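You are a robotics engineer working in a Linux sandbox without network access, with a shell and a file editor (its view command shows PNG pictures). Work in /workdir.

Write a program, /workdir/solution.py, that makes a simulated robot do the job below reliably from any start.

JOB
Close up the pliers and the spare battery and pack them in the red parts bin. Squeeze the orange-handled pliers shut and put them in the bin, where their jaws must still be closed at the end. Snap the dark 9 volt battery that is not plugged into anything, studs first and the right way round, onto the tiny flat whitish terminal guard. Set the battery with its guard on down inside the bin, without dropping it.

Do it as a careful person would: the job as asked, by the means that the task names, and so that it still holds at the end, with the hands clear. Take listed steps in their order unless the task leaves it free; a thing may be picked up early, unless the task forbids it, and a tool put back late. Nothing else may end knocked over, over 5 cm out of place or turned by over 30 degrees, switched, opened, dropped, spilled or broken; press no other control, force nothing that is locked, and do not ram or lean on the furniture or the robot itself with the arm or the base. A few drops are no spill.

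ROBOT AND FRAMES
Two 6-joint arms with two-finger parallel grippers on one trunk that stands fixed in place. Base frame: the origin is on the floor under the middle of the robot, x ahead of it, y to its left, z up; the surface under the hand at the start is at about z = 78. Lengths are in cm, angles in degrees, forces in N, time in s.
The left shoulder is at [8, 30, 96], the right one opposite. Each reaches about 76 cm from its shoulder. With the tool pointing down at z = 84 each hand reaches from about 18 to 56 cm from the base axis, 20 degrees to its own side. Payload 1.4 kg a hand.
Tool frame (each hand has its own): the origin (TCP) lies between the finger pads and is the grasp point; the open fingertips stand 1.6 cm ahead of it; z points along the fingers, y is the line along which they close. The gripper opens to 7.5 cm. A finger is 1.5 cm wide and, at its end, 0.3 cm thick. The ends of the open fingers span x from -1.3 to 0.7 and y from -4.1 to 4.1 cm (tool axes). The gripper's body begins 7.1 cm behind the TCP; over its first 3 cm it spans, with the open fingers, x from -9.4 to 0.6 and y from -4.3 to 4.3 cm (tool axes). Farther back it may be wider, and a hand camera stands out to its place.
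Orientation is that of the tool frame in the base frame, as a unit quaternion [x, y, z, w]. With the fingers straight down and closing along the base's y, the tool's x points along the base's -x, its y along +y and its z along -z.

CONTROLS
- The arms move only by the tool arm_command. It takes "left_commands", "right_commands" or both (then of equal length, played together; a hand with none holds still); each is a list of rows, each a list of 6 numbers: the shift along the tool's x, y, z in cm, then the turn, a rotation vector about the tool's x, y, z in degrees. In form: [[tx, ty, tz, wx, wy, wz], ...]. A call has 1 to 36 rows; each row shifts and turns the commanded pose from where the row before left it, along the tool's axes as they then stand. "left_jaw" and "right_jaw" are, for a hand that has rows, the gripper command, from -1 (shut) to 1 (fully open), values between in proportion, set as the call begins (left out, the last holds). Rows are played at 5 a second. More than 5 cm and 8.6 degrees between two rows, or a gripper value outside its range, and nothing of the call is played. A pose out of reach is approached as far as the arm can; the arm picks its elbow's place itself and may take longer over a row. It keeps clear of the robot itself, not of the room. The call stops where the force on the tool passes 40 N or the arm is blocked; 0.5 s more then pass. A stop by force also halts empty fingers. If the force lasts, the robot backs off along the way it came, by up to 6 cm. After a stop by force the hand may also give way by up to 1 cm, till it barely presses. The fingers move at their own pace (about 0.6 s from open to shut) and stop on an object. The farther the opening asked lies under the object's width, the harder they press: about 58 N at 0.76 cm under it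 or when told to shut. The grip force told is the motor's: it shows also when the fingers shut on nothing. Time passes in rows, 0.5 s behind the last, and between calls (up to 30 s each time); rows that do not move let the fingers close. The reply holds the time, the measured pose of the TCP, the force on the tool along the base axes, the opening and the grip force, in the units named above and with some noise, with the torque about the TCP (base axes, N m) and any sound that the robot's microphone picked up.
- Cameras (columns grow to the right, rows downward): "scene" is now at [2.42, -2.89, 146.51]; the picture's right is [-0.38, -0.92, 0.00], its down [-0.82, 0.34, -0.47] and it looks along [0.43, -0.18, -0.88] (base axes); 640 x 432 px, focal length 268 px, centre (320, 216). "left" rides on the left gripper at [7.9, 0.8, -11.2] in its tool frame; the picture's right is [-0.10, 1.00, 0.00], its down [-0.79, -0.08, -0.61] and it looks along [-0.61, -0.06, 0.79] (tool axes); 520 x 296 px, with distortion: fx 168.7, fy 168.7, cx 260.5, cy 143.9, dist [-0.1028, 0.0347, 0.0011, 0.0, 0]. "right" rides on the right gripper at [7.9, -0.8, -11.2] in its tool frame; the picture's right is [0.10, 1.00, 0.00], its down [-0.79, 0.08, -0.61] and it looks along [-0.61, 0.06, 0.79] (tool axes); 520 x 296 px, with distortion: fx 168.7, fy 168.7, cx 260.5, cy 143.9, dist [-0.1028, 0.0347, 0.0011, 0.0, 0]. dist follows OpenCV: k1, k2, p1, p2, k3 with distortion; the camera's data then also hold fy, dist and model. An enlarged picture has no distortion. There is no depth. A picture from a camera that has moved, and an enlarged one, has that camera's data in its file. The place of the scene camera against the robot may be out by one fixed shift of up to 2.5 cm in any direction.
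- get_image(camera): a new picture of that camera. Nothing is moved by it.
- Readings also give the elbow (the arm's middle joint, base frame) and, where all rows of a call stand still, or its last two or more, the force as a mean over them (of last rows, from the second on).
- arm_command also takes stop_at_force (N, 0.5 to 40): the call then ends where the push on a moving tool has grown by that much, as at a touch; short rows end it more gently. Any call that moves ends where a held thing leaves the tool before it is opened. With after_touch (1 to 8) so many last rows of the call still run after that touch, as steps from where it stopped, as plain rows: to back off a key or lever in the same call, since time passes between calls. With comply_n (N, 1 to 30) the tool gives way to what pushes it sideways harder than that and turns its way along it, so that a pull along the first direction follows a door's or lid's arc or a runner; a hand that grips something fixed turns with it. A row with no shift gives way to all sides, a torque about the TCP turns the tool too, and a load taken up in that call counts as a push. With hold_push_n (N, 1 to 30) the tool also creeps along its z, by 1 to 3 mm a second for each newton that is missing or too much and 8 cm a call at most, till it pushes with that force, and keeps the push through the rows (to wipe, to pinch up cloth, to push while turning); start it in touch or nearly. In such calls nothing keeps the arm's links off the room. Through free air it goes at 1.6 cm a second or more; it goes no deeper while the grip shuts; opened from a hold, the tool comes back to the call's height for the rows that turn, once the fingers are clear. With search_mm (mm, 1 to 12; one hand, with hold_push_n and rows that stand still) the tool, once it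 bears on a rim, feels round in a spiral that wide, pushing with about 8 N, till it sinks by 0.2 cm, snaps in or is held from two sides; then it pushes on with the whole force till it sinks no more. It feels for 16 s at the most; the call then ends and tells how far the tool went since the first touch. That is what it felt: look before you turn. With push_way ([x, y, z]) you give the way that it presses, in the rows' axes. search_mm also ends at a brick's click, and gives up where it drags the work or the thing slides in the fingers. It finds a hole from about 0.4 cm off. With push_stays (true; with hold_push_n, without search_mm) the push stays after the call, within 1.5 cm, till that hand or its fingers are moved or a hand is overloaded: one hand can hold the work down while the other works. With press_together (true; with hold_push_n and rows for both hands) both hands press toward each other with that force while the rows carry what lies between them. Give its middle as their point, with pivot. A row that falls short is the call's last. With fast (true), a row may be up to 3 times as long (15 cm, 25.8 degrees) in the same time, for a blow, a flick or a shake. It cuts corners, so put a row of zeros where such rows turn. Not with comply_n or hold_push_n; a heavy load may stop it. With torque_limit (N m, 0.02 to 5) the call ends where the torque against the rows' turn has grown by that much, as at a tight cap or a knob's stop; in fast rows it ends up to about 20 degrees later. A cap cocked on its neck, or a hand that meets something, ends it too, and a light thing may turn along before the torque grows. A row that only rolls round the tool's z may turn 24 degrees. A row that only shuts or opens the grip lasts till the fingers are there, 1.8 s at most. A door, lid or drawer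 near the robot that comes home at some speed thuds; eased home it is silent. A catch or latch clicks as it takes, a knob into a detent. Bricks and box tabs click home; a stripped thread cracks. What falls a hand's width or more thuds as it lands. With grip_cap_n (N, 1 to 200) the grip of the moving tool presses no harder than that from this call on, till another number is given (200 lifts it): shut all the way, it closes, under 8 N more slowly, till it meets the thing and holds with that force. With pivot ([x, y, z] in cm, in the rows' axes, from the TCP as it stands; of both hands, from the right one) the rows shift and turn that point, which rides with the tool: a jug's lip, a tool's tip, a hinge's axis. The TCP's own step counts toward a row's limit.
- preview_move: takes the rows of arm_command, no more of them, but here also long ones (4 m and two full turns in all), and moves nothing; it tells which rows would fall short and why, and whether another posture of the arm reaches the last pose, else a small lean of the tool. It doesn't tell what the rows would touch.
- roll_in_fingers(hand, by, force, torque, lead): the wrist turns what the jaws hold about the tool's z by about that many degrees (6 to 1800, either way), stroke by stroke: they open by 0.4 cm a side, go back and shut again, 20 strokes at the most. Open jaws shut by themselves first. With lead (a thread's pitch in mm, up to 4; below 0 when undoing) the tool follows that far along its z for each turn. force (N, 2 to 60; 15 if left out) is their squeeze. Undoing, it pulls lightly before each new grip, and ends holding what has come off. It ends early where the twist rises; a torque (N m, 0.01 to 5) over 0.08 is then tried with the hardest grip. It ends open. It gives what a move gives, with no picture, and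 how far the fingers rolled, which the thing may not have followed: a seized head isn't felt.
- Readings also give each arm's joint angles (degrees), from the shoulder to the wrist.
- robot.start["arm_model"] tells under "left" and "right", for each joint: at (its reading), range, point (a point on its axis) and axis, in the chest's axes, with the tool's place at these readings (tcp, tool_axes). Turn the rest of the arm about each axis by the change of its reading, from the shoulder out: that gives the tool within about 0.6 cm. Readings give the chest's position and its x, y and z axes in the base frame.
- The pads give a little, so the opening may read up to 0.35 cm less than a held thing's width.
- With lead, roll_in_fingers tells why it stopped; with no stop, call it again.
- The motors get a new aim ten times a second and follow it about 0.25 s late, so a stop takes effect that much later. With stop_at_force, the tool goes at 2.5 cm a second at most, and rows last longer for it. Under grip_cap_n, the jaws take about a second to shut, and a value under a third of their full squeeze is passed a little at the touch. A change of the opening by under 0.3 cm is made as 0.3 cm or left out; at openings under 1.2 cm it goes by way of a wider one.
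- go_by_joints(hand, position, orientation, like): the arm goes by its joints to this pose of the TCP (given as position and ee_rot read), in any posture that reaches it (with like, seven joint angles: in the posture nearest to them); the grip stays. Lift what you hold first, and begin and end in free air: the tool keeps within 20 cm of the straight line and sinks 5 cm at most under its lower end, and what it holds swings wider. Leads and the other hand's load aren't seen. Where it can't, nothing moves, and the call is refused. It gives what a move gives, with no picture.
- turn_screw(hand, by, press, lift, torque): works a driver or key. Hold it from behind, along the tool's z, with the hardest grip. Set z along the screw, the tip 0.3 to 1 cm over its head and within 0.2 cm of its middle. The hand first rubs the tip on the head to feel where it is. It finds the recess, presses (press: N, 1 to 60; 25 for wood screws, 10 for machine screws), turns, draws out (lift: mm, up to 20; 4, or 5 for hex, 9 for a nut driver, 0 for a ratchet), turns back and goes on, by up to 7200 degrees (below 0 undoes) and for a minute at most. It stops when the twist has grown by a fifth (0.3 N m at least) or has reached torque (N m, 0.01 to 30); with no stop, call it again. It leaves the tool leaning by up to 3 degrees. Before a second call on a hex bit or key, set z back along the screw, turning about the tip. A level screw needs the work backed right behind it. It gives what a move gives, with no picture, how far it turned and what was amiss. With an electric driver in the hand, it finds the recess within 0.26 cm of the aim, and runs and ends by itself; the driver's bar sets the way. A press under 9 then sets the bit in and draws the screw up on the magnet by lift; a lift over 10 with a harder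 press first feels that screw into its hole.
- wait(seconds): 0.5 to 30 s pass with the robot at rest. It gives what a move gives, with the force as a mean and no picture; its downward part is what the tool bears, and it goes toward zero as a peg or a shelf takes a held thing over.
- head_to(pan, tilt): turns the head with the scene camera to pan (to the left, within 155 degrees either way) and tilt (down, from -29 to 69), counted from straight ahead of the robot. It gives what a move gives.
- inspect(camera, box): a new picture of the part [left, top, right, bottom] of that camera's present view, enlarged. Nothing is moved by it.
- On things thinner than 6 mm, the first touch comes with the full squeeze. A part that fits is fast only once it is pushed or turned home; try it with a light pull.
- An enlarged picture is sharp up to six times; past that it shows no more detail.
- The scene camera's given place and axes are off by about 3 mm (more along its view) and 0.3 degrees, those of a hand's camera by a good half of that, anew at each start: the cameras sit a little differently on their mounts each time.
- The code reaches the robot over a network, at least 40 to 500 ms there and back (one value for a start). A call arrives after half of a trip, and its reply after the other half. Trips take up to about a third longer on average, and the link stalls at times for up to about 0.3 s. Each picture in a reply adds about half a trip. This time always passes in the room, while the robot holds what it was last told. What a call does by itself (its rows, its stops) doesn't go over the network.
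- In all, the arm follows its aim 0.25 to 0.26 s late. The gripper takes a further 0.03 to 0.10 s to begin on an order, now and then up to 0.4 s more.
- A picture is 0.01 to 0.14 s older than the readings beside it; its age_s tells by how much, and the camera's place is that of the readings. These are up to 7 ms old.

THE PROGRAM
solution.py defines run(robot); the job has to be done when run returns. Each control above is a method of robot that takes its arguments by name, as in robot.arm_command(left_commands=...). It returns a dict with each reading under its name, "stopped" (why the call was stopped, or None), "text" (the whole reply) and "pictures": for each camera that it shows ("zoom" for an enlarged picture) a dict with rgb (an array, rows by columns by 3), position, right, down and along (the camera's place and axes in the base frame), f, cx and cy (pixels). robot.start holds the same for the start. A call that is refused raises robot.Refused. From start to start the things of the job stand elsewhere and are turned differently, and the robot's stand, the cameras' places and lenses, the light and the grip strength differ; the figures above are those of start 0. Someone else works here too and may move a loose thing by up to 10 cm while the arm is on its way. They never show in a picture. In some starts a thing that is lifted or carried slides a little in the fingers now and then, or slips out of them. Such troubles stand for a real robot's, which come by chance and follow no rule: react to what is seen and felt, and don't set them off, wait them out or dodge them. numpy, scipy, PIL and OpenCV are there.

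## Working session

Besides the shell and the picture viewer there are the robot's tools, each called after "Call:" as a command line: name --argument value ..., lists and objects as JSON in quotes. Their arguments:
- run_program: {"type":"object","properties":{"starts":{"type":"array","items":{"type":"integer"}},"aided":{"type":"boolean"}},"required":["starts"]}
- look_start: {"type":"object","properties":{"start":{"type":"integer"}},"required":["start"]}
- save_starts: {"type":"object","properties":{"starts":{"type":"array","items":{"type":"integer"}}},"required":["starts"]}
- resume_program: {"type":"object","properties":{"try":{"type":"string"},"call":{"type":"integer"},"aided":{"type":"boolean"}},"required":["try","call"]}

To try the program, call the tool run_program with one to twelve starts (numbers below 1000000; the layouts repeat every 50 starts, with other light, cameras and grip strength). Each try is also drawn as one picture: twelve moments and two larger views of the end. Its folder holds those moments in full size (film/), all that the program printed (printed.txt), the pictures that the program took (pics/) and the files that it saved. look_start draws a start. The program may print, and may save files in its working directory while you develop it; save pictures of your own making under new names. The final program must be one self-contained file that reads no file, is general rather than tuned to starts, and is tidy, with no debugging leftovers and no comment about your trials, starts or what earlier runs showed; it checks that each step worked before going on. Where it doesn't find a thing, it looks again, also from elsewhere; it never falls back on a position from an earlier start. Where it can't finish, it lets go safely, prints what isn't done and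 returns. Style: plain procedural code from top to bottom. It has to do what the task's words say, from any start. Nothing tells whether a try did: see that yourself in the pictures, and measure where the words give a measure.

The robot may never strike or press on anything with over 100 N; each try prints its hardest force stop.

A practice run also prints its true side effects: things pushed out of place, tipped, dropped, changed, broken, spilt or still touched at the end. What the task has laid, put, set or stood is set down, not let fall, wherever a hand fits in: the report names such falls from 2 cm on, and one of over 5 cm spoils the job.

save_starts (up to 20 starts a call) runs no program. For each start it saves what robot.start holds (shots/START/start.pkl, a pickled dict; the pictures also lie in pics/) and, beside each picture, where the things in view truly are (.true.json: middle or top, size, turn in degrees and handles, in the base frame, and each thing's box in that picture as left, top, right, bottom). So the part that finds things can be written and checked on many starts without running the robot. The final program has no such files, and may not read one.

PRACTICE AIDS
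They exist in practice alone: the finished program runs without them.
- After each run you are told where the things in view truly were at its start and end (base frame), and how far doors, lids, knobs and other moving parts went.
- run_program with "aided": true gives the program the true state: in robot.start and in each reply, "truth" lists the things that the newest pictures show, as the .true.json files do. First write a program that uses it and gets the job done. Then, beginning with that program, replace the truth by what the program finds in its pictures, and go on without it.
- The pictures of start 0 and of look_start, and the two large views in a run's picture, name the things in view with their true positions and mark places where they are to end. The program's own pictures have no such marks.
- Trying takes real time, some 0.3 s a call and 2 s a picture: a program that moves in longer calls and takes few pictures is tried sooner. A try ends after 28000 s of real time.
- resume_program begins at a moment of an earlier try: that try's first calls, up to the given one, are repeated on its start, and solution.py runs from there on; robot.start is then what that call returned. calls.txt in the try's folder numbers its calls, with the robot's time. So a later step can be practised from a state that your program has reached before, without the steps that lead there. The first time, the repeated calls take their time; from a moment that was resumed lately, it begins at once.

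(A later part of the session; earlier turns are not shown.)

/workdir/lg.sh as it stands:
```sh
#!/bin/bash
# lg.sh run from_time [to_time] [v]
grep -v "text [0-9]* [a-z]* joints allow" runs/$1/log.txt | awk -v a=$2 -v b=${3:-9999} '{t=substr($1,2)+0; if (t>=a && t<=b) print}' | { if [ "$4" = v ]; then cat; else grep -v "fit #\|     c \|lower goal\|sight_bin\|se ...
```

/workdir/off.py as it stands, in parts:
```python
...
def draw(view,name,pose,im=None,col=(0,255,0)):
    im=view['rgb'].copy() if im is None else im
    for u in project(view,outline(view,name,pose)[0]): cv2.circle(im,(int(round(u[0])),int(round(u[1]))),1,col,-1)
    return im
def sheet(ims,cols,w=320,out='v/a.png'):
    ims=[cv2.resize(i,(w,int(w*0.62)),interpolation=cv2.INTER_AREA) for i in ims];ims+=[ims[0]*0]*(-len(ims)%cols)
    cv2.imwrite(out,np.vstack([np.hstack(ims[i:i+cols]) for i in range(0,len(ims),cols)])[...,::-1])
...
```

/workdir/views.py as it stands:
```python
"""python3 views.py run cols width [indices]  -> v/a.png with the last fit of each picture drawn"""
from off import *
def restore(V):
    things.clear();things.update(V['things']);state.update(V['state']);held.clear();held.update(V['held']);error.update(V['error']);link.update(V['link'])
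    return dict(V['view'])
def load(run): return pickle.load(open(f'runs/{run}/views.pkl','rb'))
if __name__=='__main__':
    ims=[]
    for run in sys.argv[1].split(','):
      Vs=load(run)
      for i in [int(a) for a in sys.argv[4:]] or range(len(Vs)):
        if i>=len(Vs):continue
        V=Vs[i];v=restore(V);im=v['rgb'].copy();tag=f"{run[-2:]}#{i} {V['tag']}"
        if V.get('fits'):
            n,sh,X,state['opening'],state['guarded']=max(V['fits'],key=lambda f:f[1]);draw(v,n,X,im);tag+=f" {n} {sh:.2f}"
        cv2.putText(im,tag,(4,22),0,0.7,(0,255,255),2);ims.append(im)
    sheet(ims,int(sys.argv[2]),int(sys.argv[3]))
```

```bash
cd /workdir && for s in 0 6 23 3; do echo == $s; W=190 ./lg.sh 021_start$s 20 | grep "misfit\|lower\|Trouble\|press\|!!\|choose\|text" | sed 's/F \[[^]]*\]//'| cut -c1-150; done
```

```text
== 0
[41] lower -> left height -0.09 off [-0.23 0.04 -0.09] [ 0.1 0.63 -0.03] 
[48] choose -> battery left width 2.53 grip z [-0.01 0.17 -0.99] goal [34.24 16.14 78.6 ] y137.2 t0.0 final True
[64] choose -> battery left width 2.53 grip z [-0.01 0.18 -0.98] goal [34.24 16.14 78.6 ] y137.2 t0.0 final True
[84] misfit -> h 1.24 off [-0.43 0.24] yaw 0.2  TRUE [35.5, 15.4, 82.5] y138.0 t2 [35.0, 15.4, 78.3] y137.0 t0
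[88] misfit -> h 0.89 off [-0.01 -0.01] yaw 0.3  TRUE [35.1, 15.6, 82.1] y138.0 t2 [35.0, 15.4, 78.3] y137.0 t0
[96] lower -> left height -0.34 off [ 0.07 -0.02 -0.3 ] [ 0.04 -0.11 0. ] 
[96] misfit -> h 0.00 off [-0.15 -0.16] yaw 0.3  TRUE [35.2, 15.6, 81.0] y138.0 t2 [35.1, 15.4, 78.3] y137.0 t0
[100] misfit -> h 0.49 off [0.35 0.1 ] yaw 0.6  TRUE [34.8, 15.5, 81.7] y137.0 t2 [35.1, 15.4, 78.3] y137.0 t0
[103] misfit -> h 0.85 off [0.17 0.12] yaw -0.2  TRUE [35.0, 15.5, 82.1] y138.0 t2 [35.1, 15.4, 78.3] y137.0 t0
[111] lower -> left height -0.43 off [ 0.04 0.02 -0.39] [-0.04 0.11 -0. ] 
[111] misfit -> h 0.00 off [-0.06 0. ] yaw -0.8  TRUE [35.1, 15.5, 80.9] y138.0 t2 [35.1, 15.4, 78.3] y137.0 t0
[111] press goal [34.38 16.15 82.91]
[115] text 95 heard: snap
[115] !! arm_command 95 None snap
[120] press -> True
== 6
[42] lower -> left height -0.09 off [ 0.12 -0.02 -0.09] [-0.09 -0.42 -0.22] 
[49] choose -> battery left width 2.52 grip z [ 0. 0.18 -0.98] goal [25.31 10.55 78.6 ] y-159.1 t0.0 final True
[64] choose -> battery left width 2.52 grip z [ 0. 0.18 -0.98] goal [25.31 10.55 78.6 ] y-159.1 t0.0 final True
[78] misfit -> h 1.17 off [-0.2 0.5] yaw 0.3  TRUE [26.4, 9.1, 82.1] y-160.0 t1 [26.3, 9.6, 78.3] y-159.0 t0
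[81] misfit -> h 0.84 off [-0.01 -0.01] yaw 0.2  TRUE [26.2, 9.6, 81.8] y-159.0 t1 [26.3, 9.6, 78.3] y-159.0 t0
[87] text 76 heard: snap
[87] !! arm_command 76 None snap
[88] lower -> left height -0.24 off [ 0.05 -0.03 -0.19] [-0.15 -0.02 0.07] 
[88] misfit -> h 0.00 off [ 0.05 -0.12] yaw -0.2  TRUE [26.3, 9.5, 80.8] y-159.0 t1 [26.4, 9.5, 78.3] y-159.0 t1
[92] misfit -> h 0.40 off [ 0.16 -0.33] yaw -0.4  TRUE [26.0, 9.6, 81.4] y-159.0 t1 [26.0, 9.7, 78.9] y-159.0 t1
[95] misfit -> h 0.84 off [ 0.28 -0.58] yaw -0.6  TRUE [26.3, 9.1, 81.8] y-160.0 t1 [26.4, 9.2, 79.3] y-160.0 t1
[99] misfit -> h 0.77 off [ 0.25 -0.53] yaw -0.3  TRUE [26.7, 8.5, 81.7] y-160.0 t1 [26.7, 8.6, 79.3] y-160.0 t1
[102] misfit -> h 0.76 off [ 0.25 -0.54] yaw -0.5  TRUE [26.9, 7.9, 81.7] y-160.0 t1 [27.0, 7.9, 79.2] y-161.0 t1
[106] misfit -> h 0.90 off [ 0.28 -0.62] yaw -0.4  TRUE [27.3, 7.2, 81.8] y-161.0 t1 [27.4, 7.2, 79.4] y-161.0 t1
[109] misfit -> h 0.72 off [ 0.23 -0.52] yaw -0.4  TRUE [27.7, 6.5, 81.6] y-161.0 t1 [27.7, 6.5, 79.2] y-162.0 t1
[116] lower -> left height -0.18 off [ 0.07 -0.1 -0.15] [-0.16 -0.03 0. ] 
[116] misfit -> h 0.00 off [ 0.04 -0.11] yaw -0.3  TRUE [27.7, 6.4, 80.8] y-161.0 t1 [27.8, 6.4, 78.3] y-161.0 t1
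[119] misfit -> h 0.46 off [ 0.15 -0.36] yaw -0.5  TRUE [27.6, 6.5, 81.4] y-162.0 t2 [27.6, 6.6, 78.9] y-162.0 t2
[125] lower -> left height -0.18 off [ 0.07 -0.09 -0.13] [-0.16 -0.03 0. ] 
[125] misfit -> h 0.00 off [ 0.04 -0.12] yaw -0.3  TRUE [27.6, 6.4, 80.8] y-162.0 t2 [27.7, 6.5, 78.3] y-162.0 t1
[129] misfit -> h 0.53 off [ 0.17 -0.4 ] yaw -0.2  TRUE [27.4, 6.6, 81.5] y-162.0 t2 [27.4, 6.7, 79.0] y-162.0 t2
[132] misfit -> h 0.71 off [ 0.21 -0.5 ] yaw -0.4  TRUE [27.5, 6.5, 81.7] y-162.0 t2 [27.5, 6.6, 79.2] y-163.0 t2
[136] misfit -> h 0.90 off [ 0.25 -0.61] yaw -0.5  TRUE [27.6, 6.2, 81.8] y-163.0 t2 [27.6, 6.3, 79.4] y-163.0 t2
[139] misfit -> h 0.78 off [ 0.21 -0.54] yaw -0.3  TRUE [27.7, 5.9, 81.7] y-163.0 t2 [27.7, 6.0, 79.3] y-164.0 t2
[142] misfit -> h 0.74 off [ 0.2 -0.52] yaw -0.4  TRUE [27.9, 5.6, 81.7] y-164.0 t2 [27.9, 5.7, 79.2] y-164.0 t2
[146] misfit -> h 0.84 off [ 0.22 -0.58] yaw -0.3  TRUE [27.9, 5.3, 81.7] y-164.0 t2 [28.0, 5.4, 79.3] y-164.0 t2
[154] lower -> left height -0.19 off [ 0.09 -0.14 -0.14] [-0.29 -0.21 0.02] 
[154] misfit -> h 0.00 off [ 0.03 -0.11] yaw -0.2  TRUE [28.1, 5.2, 80.8] y-164.0 t1 [28.1, 5.2, 78.3] y-164.0 t1
[157] misfit -> h 0.46 off [-0.01 -0.39] yaw -0.2  TRUE [27.8, 5.5, 81.4] y-165.0 t3 [27.8, 5.6, 78.9] y-165.0 t3
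[160] misfit -> h 0.76 off [ 0.19 -0.52] yaw -0.3  TRUE [27.6, 5.4, 81.7] y-165.0 t3 [27.6, 5.5, 79.3] y-165.0 t3
[167] lower -> left height -0.19 off [-0.01 -0.12 -0.12] [-0.16 -0.01 0.16] 
[167] misfit -> h 0.00 off [ 0.03 -0.11] yaw -0.1  TRUE [27.7, 5.3, 80.8] y-164.0 t2 [27.7, 5.4, 78.3] y-165.0 t2
[176] Trouble the guard is not where it was
[184] choose -> battery left width 2.52 grip z [-0. 0.18 -0.98] goal [36. 21. 78.] y150.0 t0.0 final True
[212] lower -> left height 0.28 off [ 0.06 -0.02 0.32] [0.05 0. 0.08] 
[218] Trouble no hand has room to move the guard
[238] Trouble the guard cannot be found
== 23
[67] lower -> left height 0.11 off [0.12 0.12 0.15] [ 0.24 -0.28 0.18] 
[74] choose -> guard left width 1.94 grip z [-0.35 -0. -0.94] goal [42. 12. 78.] y-90.0 t0.0 final True
[94] lower -> left height 0.40 off [0.05 0.01 0.44] [ 0.52 -0.16 -0.13] 
[100] choose -> battery left width 2.6 grip z [ 0. 0.34 -0.94] goal [42.15 12.29 78.6 ] y-90.3 t0.0 final True
[121] lower -> left height -0.23 off [-0.12 -0.01 -0.23] [ 0.04 0.37 -0.08] 
[127] choose -> battery left width 2.52 grip z [-0. 0.34 -0.94] goal [42.15 12.29 78.6 ] y-90.3 t0.0 final True
[141] choose -> battery left width 2.52 grip z [-0. 0.34 -0.94] goal [42.15 12.29 78.6 ] y-90.3 t0.0 final True
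[155] misfit -> h 0.91 off [-0.03 0.02] yaw 0.5  TRUE [42.7, 11.0, 81.7] y-91.0 t1 [42.6, 11.1, 78.3] y-91.0 t0
[161] lower -> left height -0.01 off [ 0.13 -0.04 0.03] [-0.23 -0.22 -0.05] 
[161] misfit -> h 0.00 off [0.02 0. ] yaw -0.4  TRUE [42.9, 11.0, 80.9] y-91.0 t1 [42.8, 11.0, 78.3] y-91.0 t0
[161] press goal [41.77 12.14 83.05]
[163] text 158 heard: snap
[163] !! arm_command 158 None snap
[167] press -> True
== 3
[63] lower -> left height -0.12 off [ 0.03 -0.01 -0.03] [-0.08 -0.31 -0.15] 
[71] choose -> guard left width 1.89 grip z [-0.77 -0. -0.63] goal [42. -3. 78.] y150.0 t0.0 final True
[104] lower -> left height 0.23 off [ 0.15 -0.05 0.28] [0.19 0.02 0.02] 
[111] choose -> battery left width 2.6 grip z [ 0. 0.34 -0.94] goal [42.07 -3.05 78.6 ] y150.0 t0.0 final True
[136] lower -> left height -0.28 off [-0.13 0.09 -0.28] [0.11 0.2 0.05] 
[143] choose -> battery left width 2.54 grip z [-0.01 0.33 -0.94] goal [42.07 -3.05 78.6 ] y150.0 t0.0 final True
[161] choose -> battery left width 2.54 grip z [-0.01 0.33 -0.94] goal [42.07 -3.05 78.6 ] y150.0 t0.0 final True
[177] misfit -> h 1.56 off [-0.25 0.15] yaw -0.9  TRUE [41.9, -1.4, 82.1] y153.0 t3 [42.0, -1.1, 78.3] y152.0 t0
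[181] misfit -> h 0.77 off [ 0.05 -0.06] yaw 1.1  TRUE [41.7, -1.2, 81.3] y152.0 t3 [42.0, -1.1, 78.3] y152.0 t0
[184] misfit -> h 0.78 off [-0.03 -0.02] yaw -0.1  TRUE [41.8, -1.2, 81.3] y153.0 t3 [42.0, -1.1, 78.3] y152.0 t0
[191] lower -> left height 0.33 off [ 0.08 -0.01 0.37] [0.1 0.08 0.14] 
[191] misfit -> h 0.00 off [0.04 0.27] yaw -0.2  TRUE [41.9, -1.3, 81.0] y153.0 t3 [42.0, -1.1, 78.3] y152.0 t0
[195] misfit -> h 0.39 off [ 0.17 -0.42] yaw 0.4  TRUE [41.7, -0.9, 80.9] y153.0 t2 [42.0, -1.1, 78.3] y152.0 t0
[199] misfit -> h 0.92 off [-0.24 -0.22] yaw 0.1  TRUE [42.0, -1.1, 81.5] y153.0 t2 [42.0, -1.1, 78.3] y152.0 t0
[203] misfit -> h 0.56 off [ 0.01 -0.44] yaw -0.2  TRUE [41.8, -0.9, 81.1] y153.0 t2 [42.0, -1.1, 78.3] y152.0 t0
[206] misfit -> h 0.92 off [ 0.02 -0.45] yaw 0.3  TRUE [41.9, -1.0, 81.5] y153.0 t2 [42.1, -1.2, 78.3] y152.0 t0
[210] misfit -> h 0.84 off [-0.13 -0.3 ] yaw 0.1  TRUE [42.1, -1.1, 81.4] y153.0 t2 [42.1, -1.2, 78.3] y152.0 t0
[214] misfit -> h 0.43 off [ 0.05 -0.45] yaw -0.1  TRUE [41.9, -1.0, 81.0] y153.0 t2 [42.1, -1.3, 78.3] y152.0 t0
[223] lower -> left height 0.27 off [-0.28 0.22 0.31] [0.68 0.93 0.11] 
[223] misfit -> h 0.00 off [ 0.59 -0.46] yaw 0.1  TRUE [41.6, -0.8, 80.9] y153.0 t1 [42.2, -1.4, 78.3] y153.0 t0
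[227] misfit -> h 0.53 off [-0.72 0.1 ] yaw 0.9  TRUE [42.7, -1.6, 81.1] y153.0 t2 [42.2, -1.4, 78.3] y153.0 t0
[231] misfit -> h 0.25 off [-0.84 0.28] yaw -0.4  TRUE [42.3, -1.4, 80.8] y154.0 t1 [41.8, -0.9, 78.3] y153.0 t0
[235] misfit -> h 1.04 off [-0.63 0.16] yaw 1.3  TRUE [42.1, -1.1, 81.6] y153.0 t1 [41.6, -0.7, 78.3] y153.0 t0
[238] misfit -> h 0.86 off [-0.71 0.13] yaw -0.1  TRUE [42.1, -1.1, 81.4] y154.0 t2 [41.6, -0.7, 78.3] y153.0 t0
[242] misfit -> h 0.74 off [-0.52 -0. ] yaw 0.1  TRUE [41.9, -0.9, 81.3] y154.0 t2 [41.6, -0.7, 78.3] y153.0 t0
[249] lower -> left height 0.31 off [0. 0.04 0.35] [-0.07 0.37 0.12] 
[249] misfit -> h 0.00 off [-0.29 0.19] yaw -0.1  TRUE [41.9, -0.9, 80.9] y155.0 t1 [41.7, -0.7, 78.3] y153.0 t0
[252] misfit -> h 0.31 off [-0.12 -0.3 ] yaw 0.6  TRUE [41.5, -0.7, 80.9] y154.0 t1 [41.5, -0.7, 78.3] y153.0 t0
[256] misfit -> h 0.89 off [-0.48 0.07] yaw -0.1  TRUE [41.7, -0.8, 81.4] y155.0 t1 [41.4, -0.6, 78.3] y154.0 t0
[260] misfit -> h 0.80 off [-0.1 -0.25] yaw 0.4  TRUE [41.4, -0.6, 81.4] y155.0 t1 [41.4, -0.6, 78.3] y154.0 t0
[264] misfit -> h 1.01 off [-0.46 0.02] yaw -0.3  TRUE [41.6, -0.8, 81.6] y155.0 t1 [41.4, -0.6, 78.3] y154.0 t0
[267] misfit -> h 0.52 off [ 0.04 -0.58] yaw -0.3  TRUE [41.3, -0.4, 81.1] y155.0 t1 [41.5, -0.7, 78.3] y153.0 t0
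[271] misfit -> h 1.18 off [-0.39 0.01] yaw -0.2  TRUE [41.6, -0.9, 81.7] y155.0 t2 [41.5, -0.7, 78.3] y153.0 t0
[279] lower -> left height 0.34 off [-0.02 0.03 0.35] [-0.05 0.12 0.15] 
[279] misfit -> h 0.00 off [-0.17 0.18] yaw -0.3  TRUE [41.6, -0.9, 80.9] y155.0 t2 [41.5, -0.7, 78.3] y153.0 t0
[282] misfit -> h 0.30 off [-0.07 -0.28] yaw -0.7  TRUE [41.3, -0.4, 80.9] y154.0 t1 [41.4, -0.4, 78.3] y152.0 t0
[286] misfit -> h 0.94 off [-0.53 0.14] yaw 0.0  TRUE [41.5, -0.6, 81.5] y153.0 t1 [41.2, -0.3, 78.3] y152.0 t0
[290] misfit -> h 0.53 off [-0.17 -0.18] yaw 0.1  TRUE [41.1, -0.3, 81.1] y153.0 t1 [41.2, -0.3, 78.3] y152.0 t0
[296] lower -> left height 0.17 off [ 0.02 -0.06 0.26] [-0.27 0.27 0.22] 
[296] misfit -> h 0.00 off [-0.08 -0.02] yaw -0.5  TRUE [41.2, -0.3, 80.9] y154.0 t1 [41.2, -0.3, 78.3] y152.0 t0
[296] press goal [41.28 -1.52 83.15]
[299] text 212 heard: snap
[299] !! arm_command 212 None snap
[304] press -> True
```

```bash
cd /workdir && for s in 22 39; do echo == $s; W=190 ./lg.sh 021_start$s 0 115 v | grep -v "     c \|find\|lower goal\|fit #.*bin" | cut -c1-170 | head -34; done
```

```text
== 22
[1] text 2 taken
[1] route -> left to [36. 38. 99.] q [ 25. -1. 105. 63. -33. 66.] least 6.00 top 99 call 2
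[6] route -> right to [ 36. -38. 99.] q [-25. -1. 105. 63. 33. -66.] least 6.00 top 99 call 4
[10] sight_bin -> left True err [ 0.58 1.3 -0.63] [-0.39 3.58 0.99]
[10] sight_bin -> right True err [1.13 0.94 0.38] [ 0.72 -1.79 1.13]
[10] choose -> guard right width 3.0 grip z [-0. -0.34 -0.94] goal [39. 6. 78.] y60.0 t0.0 final True
[28] set_gap -> right 4.6: 4.6 force 0.0
[28] route -> right to [43.68 5.99 83.78] q [ 55. 66. 42. 76. -19. -85.] least 2.48 top 99 call 16
[39] sight_bin -> right False err [1.13 0.94 0.38] [ 0.72 -1.79 1.13]
[39] fit #8 right guard 0.80 moved [-0.03 0.09 0.27] [ 0. -0. 0.82]
[39] look -> right guard [43.99 5.75 78. ] y51.5 t0.0 err [0.64 1.57 0.11] [ 0.7 -1.79 0.31] TRUE [43.0, 4.3, 78.3] y51.0 t0
[41] fit #9 right guard 0.76 moved [ 0. 0.02 -0.12] [ 0. -0. -0.04]
[41] look -> right guard [43.94 5.82 78. ] y51.4 t0.0 err [0.64 1.57 0.23] [ 0.7 -1.79 0.31] TRUE [43.0, 4.3, 78.3] y51.0 t0
[42] c [43.79 6.17 82.71] r [ 0.48 -0.25 -0. ] F [3.1, 5.8, 0.1] gap 4.6 strain [ 0.09 -0.03 0.4 ] 
[43] c [43.68 6.06 82.47] r [ 0.17 -0.03 0.04] F [-0.4, -0.7, 0.0] gap 4.6 strain [ 0.05 -0.03 0.04] 
[45] c [43.73 6.15 82.35] r [ 0.45 -0.25 0.1 ] F [-0.1, -1.2, 0.4] gap 4.6 strain [-0.04 -0.12 -0.43] 
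[46] c [43.64 6.09 81.86] r [ 0.39 -0.1 0.08] F [1.2, 1.4, 0.4] gap 4.6 strain [-0.05 -0.16 -0.54] 
[46] c [43.61 5.91 81.08] r [-0.39 0.41 -0.09] F [-2.4, -2.1, 1.2] gap 4.6 strain [-0.03 -0.04 -0.36] 
[47] c [43.71 6.18 80.9 ] r [ 0.39 -0.1 0.08] F [4.1, 4.4, 1.0] gap 4.6 strain [-0.1 -0.16 -0.48] 
[48] c [43.52 6.09 80.53] r [-0.15 -0.16 0.22] F [-6.1, -8.4, 1.3] gap 4.6 strain [ 0.02 -0.2 -0.41] 
[50] c [43.71 6.05 80.49] r [-0.23 -0.15 -0.05] F [4.9, 8.9, 1.7] gap 4.59 strain [-0.06 -0.21 -0.67] 
[50] c [43.7 5.98 80.43] r [-0.31 -0.12 -0.18] F [-3.3, -4.0, 2.5] gap 4.59 strain [-0.11 -0.12 -0.91] 
[52] c [43.68 6. 80.41] r [-0.29 -0.13 -0.28] F [-6.8, -8.5, 3.3] gap 4.59 strain [-0.15 -0.05 -1.18] 
[52] c [43.68 6.03 80.42] r [-0.03 -0.34 -0.11] F [1.7, 3.8, 4.2] gap 4.58 strain [-0.19 -0.01 -1.48] 
[54] c [43.67 6.03 80.46] r [-0.14 -0.3 -0.13] F [1.8, 2.0, 1.0] gap 4.6 strain [-0.21 0.01 -0.77] 
[54] lower -> right height 0.64 off [ 0.03 -0.02 0.68] [-0.14 -0.3 -0.13] F [1.8, 2.0, 1.0]
[58] Trouble the fingers did not get down beside the guard
[58] route -> right to [ 36.64 -36.43 99.23] q [-25. -1. 105. 63. 33. -66.] least 2.64 top 99 call 41
[68] sight_bin -> left True err [ 0.6 1.37 -0.67] [-0.46 3.59 1.03]
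[68] sight_bin -> right True err [1.12 0.9 0.32] [ 0.71 -1.9 1.25]
[68] choose -> guard right width 3.0 grip z [-0. -0.34 -0.94] goal [39. 6. 78.] y60.0 t0.0 final True
[84] set_gap -> right 4.6: 4.6 force 0.1
[84] route -> right to [43.69 5.99 83.78] q [ 55. 66. 41. 76. -19. -85.] least 2.48 top 100 call 56
[94] sight_bin -> right False err [1.12 0.9 0.32] [ 0.71 -1.9 1.25]
== 39
[1] text 2 taken
[1] route -> left to [36. 38. 99.] q [ 25. -1. 105. 63. -33. 66.] least 6.00 top 99 call 2
[6] route -> right to [ 36. -38. 99.] q [-25. -1. 105. 63. 33. -66.] least 6.00 top 99 call 4
[9] sight_bin -> left True err [ 0.13 -0.37 0.58] [-0.77 -4.07 -0.62]
[9] sight_bin -> right True err [-0.15 -1.51 0.02] [-1.24 0.59 0.79]
[9] choose -> guard left width 3.0 grip z [-0. -0.17 -0.98] goal [42. 15. 78.] y150.0 t0.0 final True
[31] set_gap -> left 4.6: 4.6 force 0.0
[31] route -> left to [46.38 10.9 83.71] q [ -16. 44. 80. 58. -10. -100.] least 1.41 top 100 call 16
[33] sight_bin -> left True err [ 0.07 -0.62 0.56] [-1.35 -3.74 -0.35]
[36] sight_bin -> left True err [ 0.13 -0.97 0.64] [-1.68 -3.22 -0.23]
[39] sight_bin -> left True err [ 0.38 -1.21 0.57] [-2.53 -2.4 -0.38]
[41] sight_bin -> left True err [ 0.37 -1.78 0.58] [-2.03 -2.4 0.22]
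[43] sight_bin -> left True err [ 0.34 -1.44 0.08] [-2.74 -4.34 -0.52]
[43] route -> left to [46.38 10.9 83.71] q [-15. 43. 80. 60. -8. -99.] least 1.41 top 85 call 26
[47] sight_bin -> left True err [ 0.26 -1.81 0.09] [-3.15 -4.29 -0.18]
[51] sight_bin -> left True err [ 0.28 -1.59 0.09] [-3.19 -4.27 0.12]
[54] sight_bin -> left True err [ 0.33 -1.46 0. ] [-3.05 -4.4 -0.29]
[56] sight_bin -> left True err [ 0.43 -1.32 -0.14] [-2.84 -4.35 -0.69]
[56] fit #17 left guard 0.00 moved [-0.04 0.04 0. ] [ 0. -0. -0.18]
[56] Trouble the guard is not where it was
[56] route -> left to [36.43 36.68 98.86] q [ 25. -1. 105. 63. -33. 66.] least 3.54 top 99 call 41
[68] sight_bin -> left True err [ 0.17 -0.35 0.51] [-0.93 -4.07 -0.71]
[68] sight_bin -> right True err [-0.21 -1.55 0.04] [-1.28 0.61 0.68]
[68] choose -> guard left width 3.0 grip z [-0. -0.17 -0.98] goal [45. 18. 78.] y0.0 t0.0 final True
[88] set_gap -> left 4.6: 4.6 force 0.0
[88] route -> left to [52.41 10.94 83.71] q [-14. 60. 51. 72. -10. -98.] least 1.45 top 100 call 57
[90] sight_bin -> left True err [ 0.11 -0.61 0.49] [-1.31 -3.8 -0.33]
[93] sight_bin -> left True err [ 0.2 -0.83 0.44] [-1.83 -3.49 -0.3 ]
[96] sight_bin -> left True err [ 0.56 -1.23 0.34] [-2.49 -2.29 -0.44]
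[98] sight_bin -> left True err [ 0.09 -1.47 0.4 ] [-3.46 -2.5 -0.09]
[100] sight_bin -> left False err [ 0.09 -1.47 0.4 ] [-3.46 -2.5 -0.09]
[100] route -> left to [52.41 10.94 83.71] q [-13. 58. 53. 71. -7. -97.] least 1.45 top 85 call 66
[104] sight_bin -> left True err [ 0.15 -1.79 0.39] [-3.31 -2.49 -0.08]
[108] sight_bin -> left False err [ 0.15 -1.79 0.39] [-3.31 -2.49 -0.08]
```

```bash
cd /workdir && W=190 ./lg.sh 021_start39 108 200 v | grep -v "     c \|lower goal\|fit #.*bin\|sight_bin" | cut -c1-170 | head -24; python3 - <<'E'
import os;os.chdir('/workdir')
from views import *
ims=[]
for run in ('021_start39','021_start22','021_start3','021_start23'):
  n=0
  for i,V in enumerate(load(run)):
    g=[f for f in V.get('fits',[]) if f[0]=='guard']
    if g and V['tag']!='scene' and n<(4 if run[-2:]!='22' else 2) and V['held'].get('name')!='battery':
        v=restore(V);f=max(g,key=lambda f:f[1]);n+=1
        im=draw(v,'guard',f[2]);cv2.putText(im,f"{run[-2:]} #{i} {V['tag']} {f[1]:.2f}",(4,22),0,0.7,(0,255,255),2);ims.append(im)
sheet(ims,4,380)
E
```

```text
[109] fit #31 left guard 0.00 moved [0. 0. 0.] [-0. 0. -0.]
[109] Trouble the guard is not where it was
[109] route -> left to [36.15 36.21 99.39] q [ 25. -1. 105. 63. -33. 66.] least 2.84 top 99 call 75
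[120] find -> bin [55.16 -3.43 78. ] y-0.2 t0.0 open 30 head -0.53 TRUE [55.0, -2.0, 84.2] y0.0 t0
[120] find -> guard [52.39 10.79 78. ] y-6.5 t0.0 open 30 head -0.53 TRUE [52.0, 12.1, 78.3] y-7.0 t0
[120] find -> pliers [ 31.22 -14.27 78. ] y-101.9 t0.0 open 30 head -0.53 TRUE [34.3, -9.7, 78.9] y-116.0 t0 pivot [31.3, -13.0, 78.9] open 30.0
[120] find -> battery [53.39 23.73 78. ] y-90.0 t0.0 open 30 head -0.53 TRUE [53.0, 25.0, 80.3] y-90.0 t0
[120] choose -> guard left width 3.0 grip z [-0. -0.17 -0.98] goal [45. 18. 78.] y0.0 t0.0 final True
[141] set_gap -> left 4.6: 4.6 force 0.1
[141] route -> left to [52.4 10.94 83.71] q [-14. 60. 50. 72. -10. -98.] least 1.46 top 100 call 91
[153] route -> left to [52.4 10.94 83.71] q [-13. 58. 54. 70. -7. -97.] least 1.46 top 85 call 100
[161] fit #45 left guard 0.00 moved [0. 0. 0.] [ 0. 0. -0.]
[161] Trouble the guard is not where it was
[161] Traceback (most recent call last):
[161] END calls 109 real 220 cpu 54 {'head_to': (1, 1.07), 'get_image': (1, 0.6), 'arm_command': (58, 1.85), 'inspect': (46, 0.83), 'wait': (3, 1.08)}
[161] truth bin [55.0, -2.0, 84.2] y0.0 t0
[161] truth battery [53.0, 25.0, 80.3] y-90.0 t0
[161] truth guard [52.0, 12.1, 78.3] y-7.0 t0
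[161] truth pliers [34.3, -9.7, 78.9] y-116.0 t0 pivot [31.3, -13.0, 78.9] open 30.0
```

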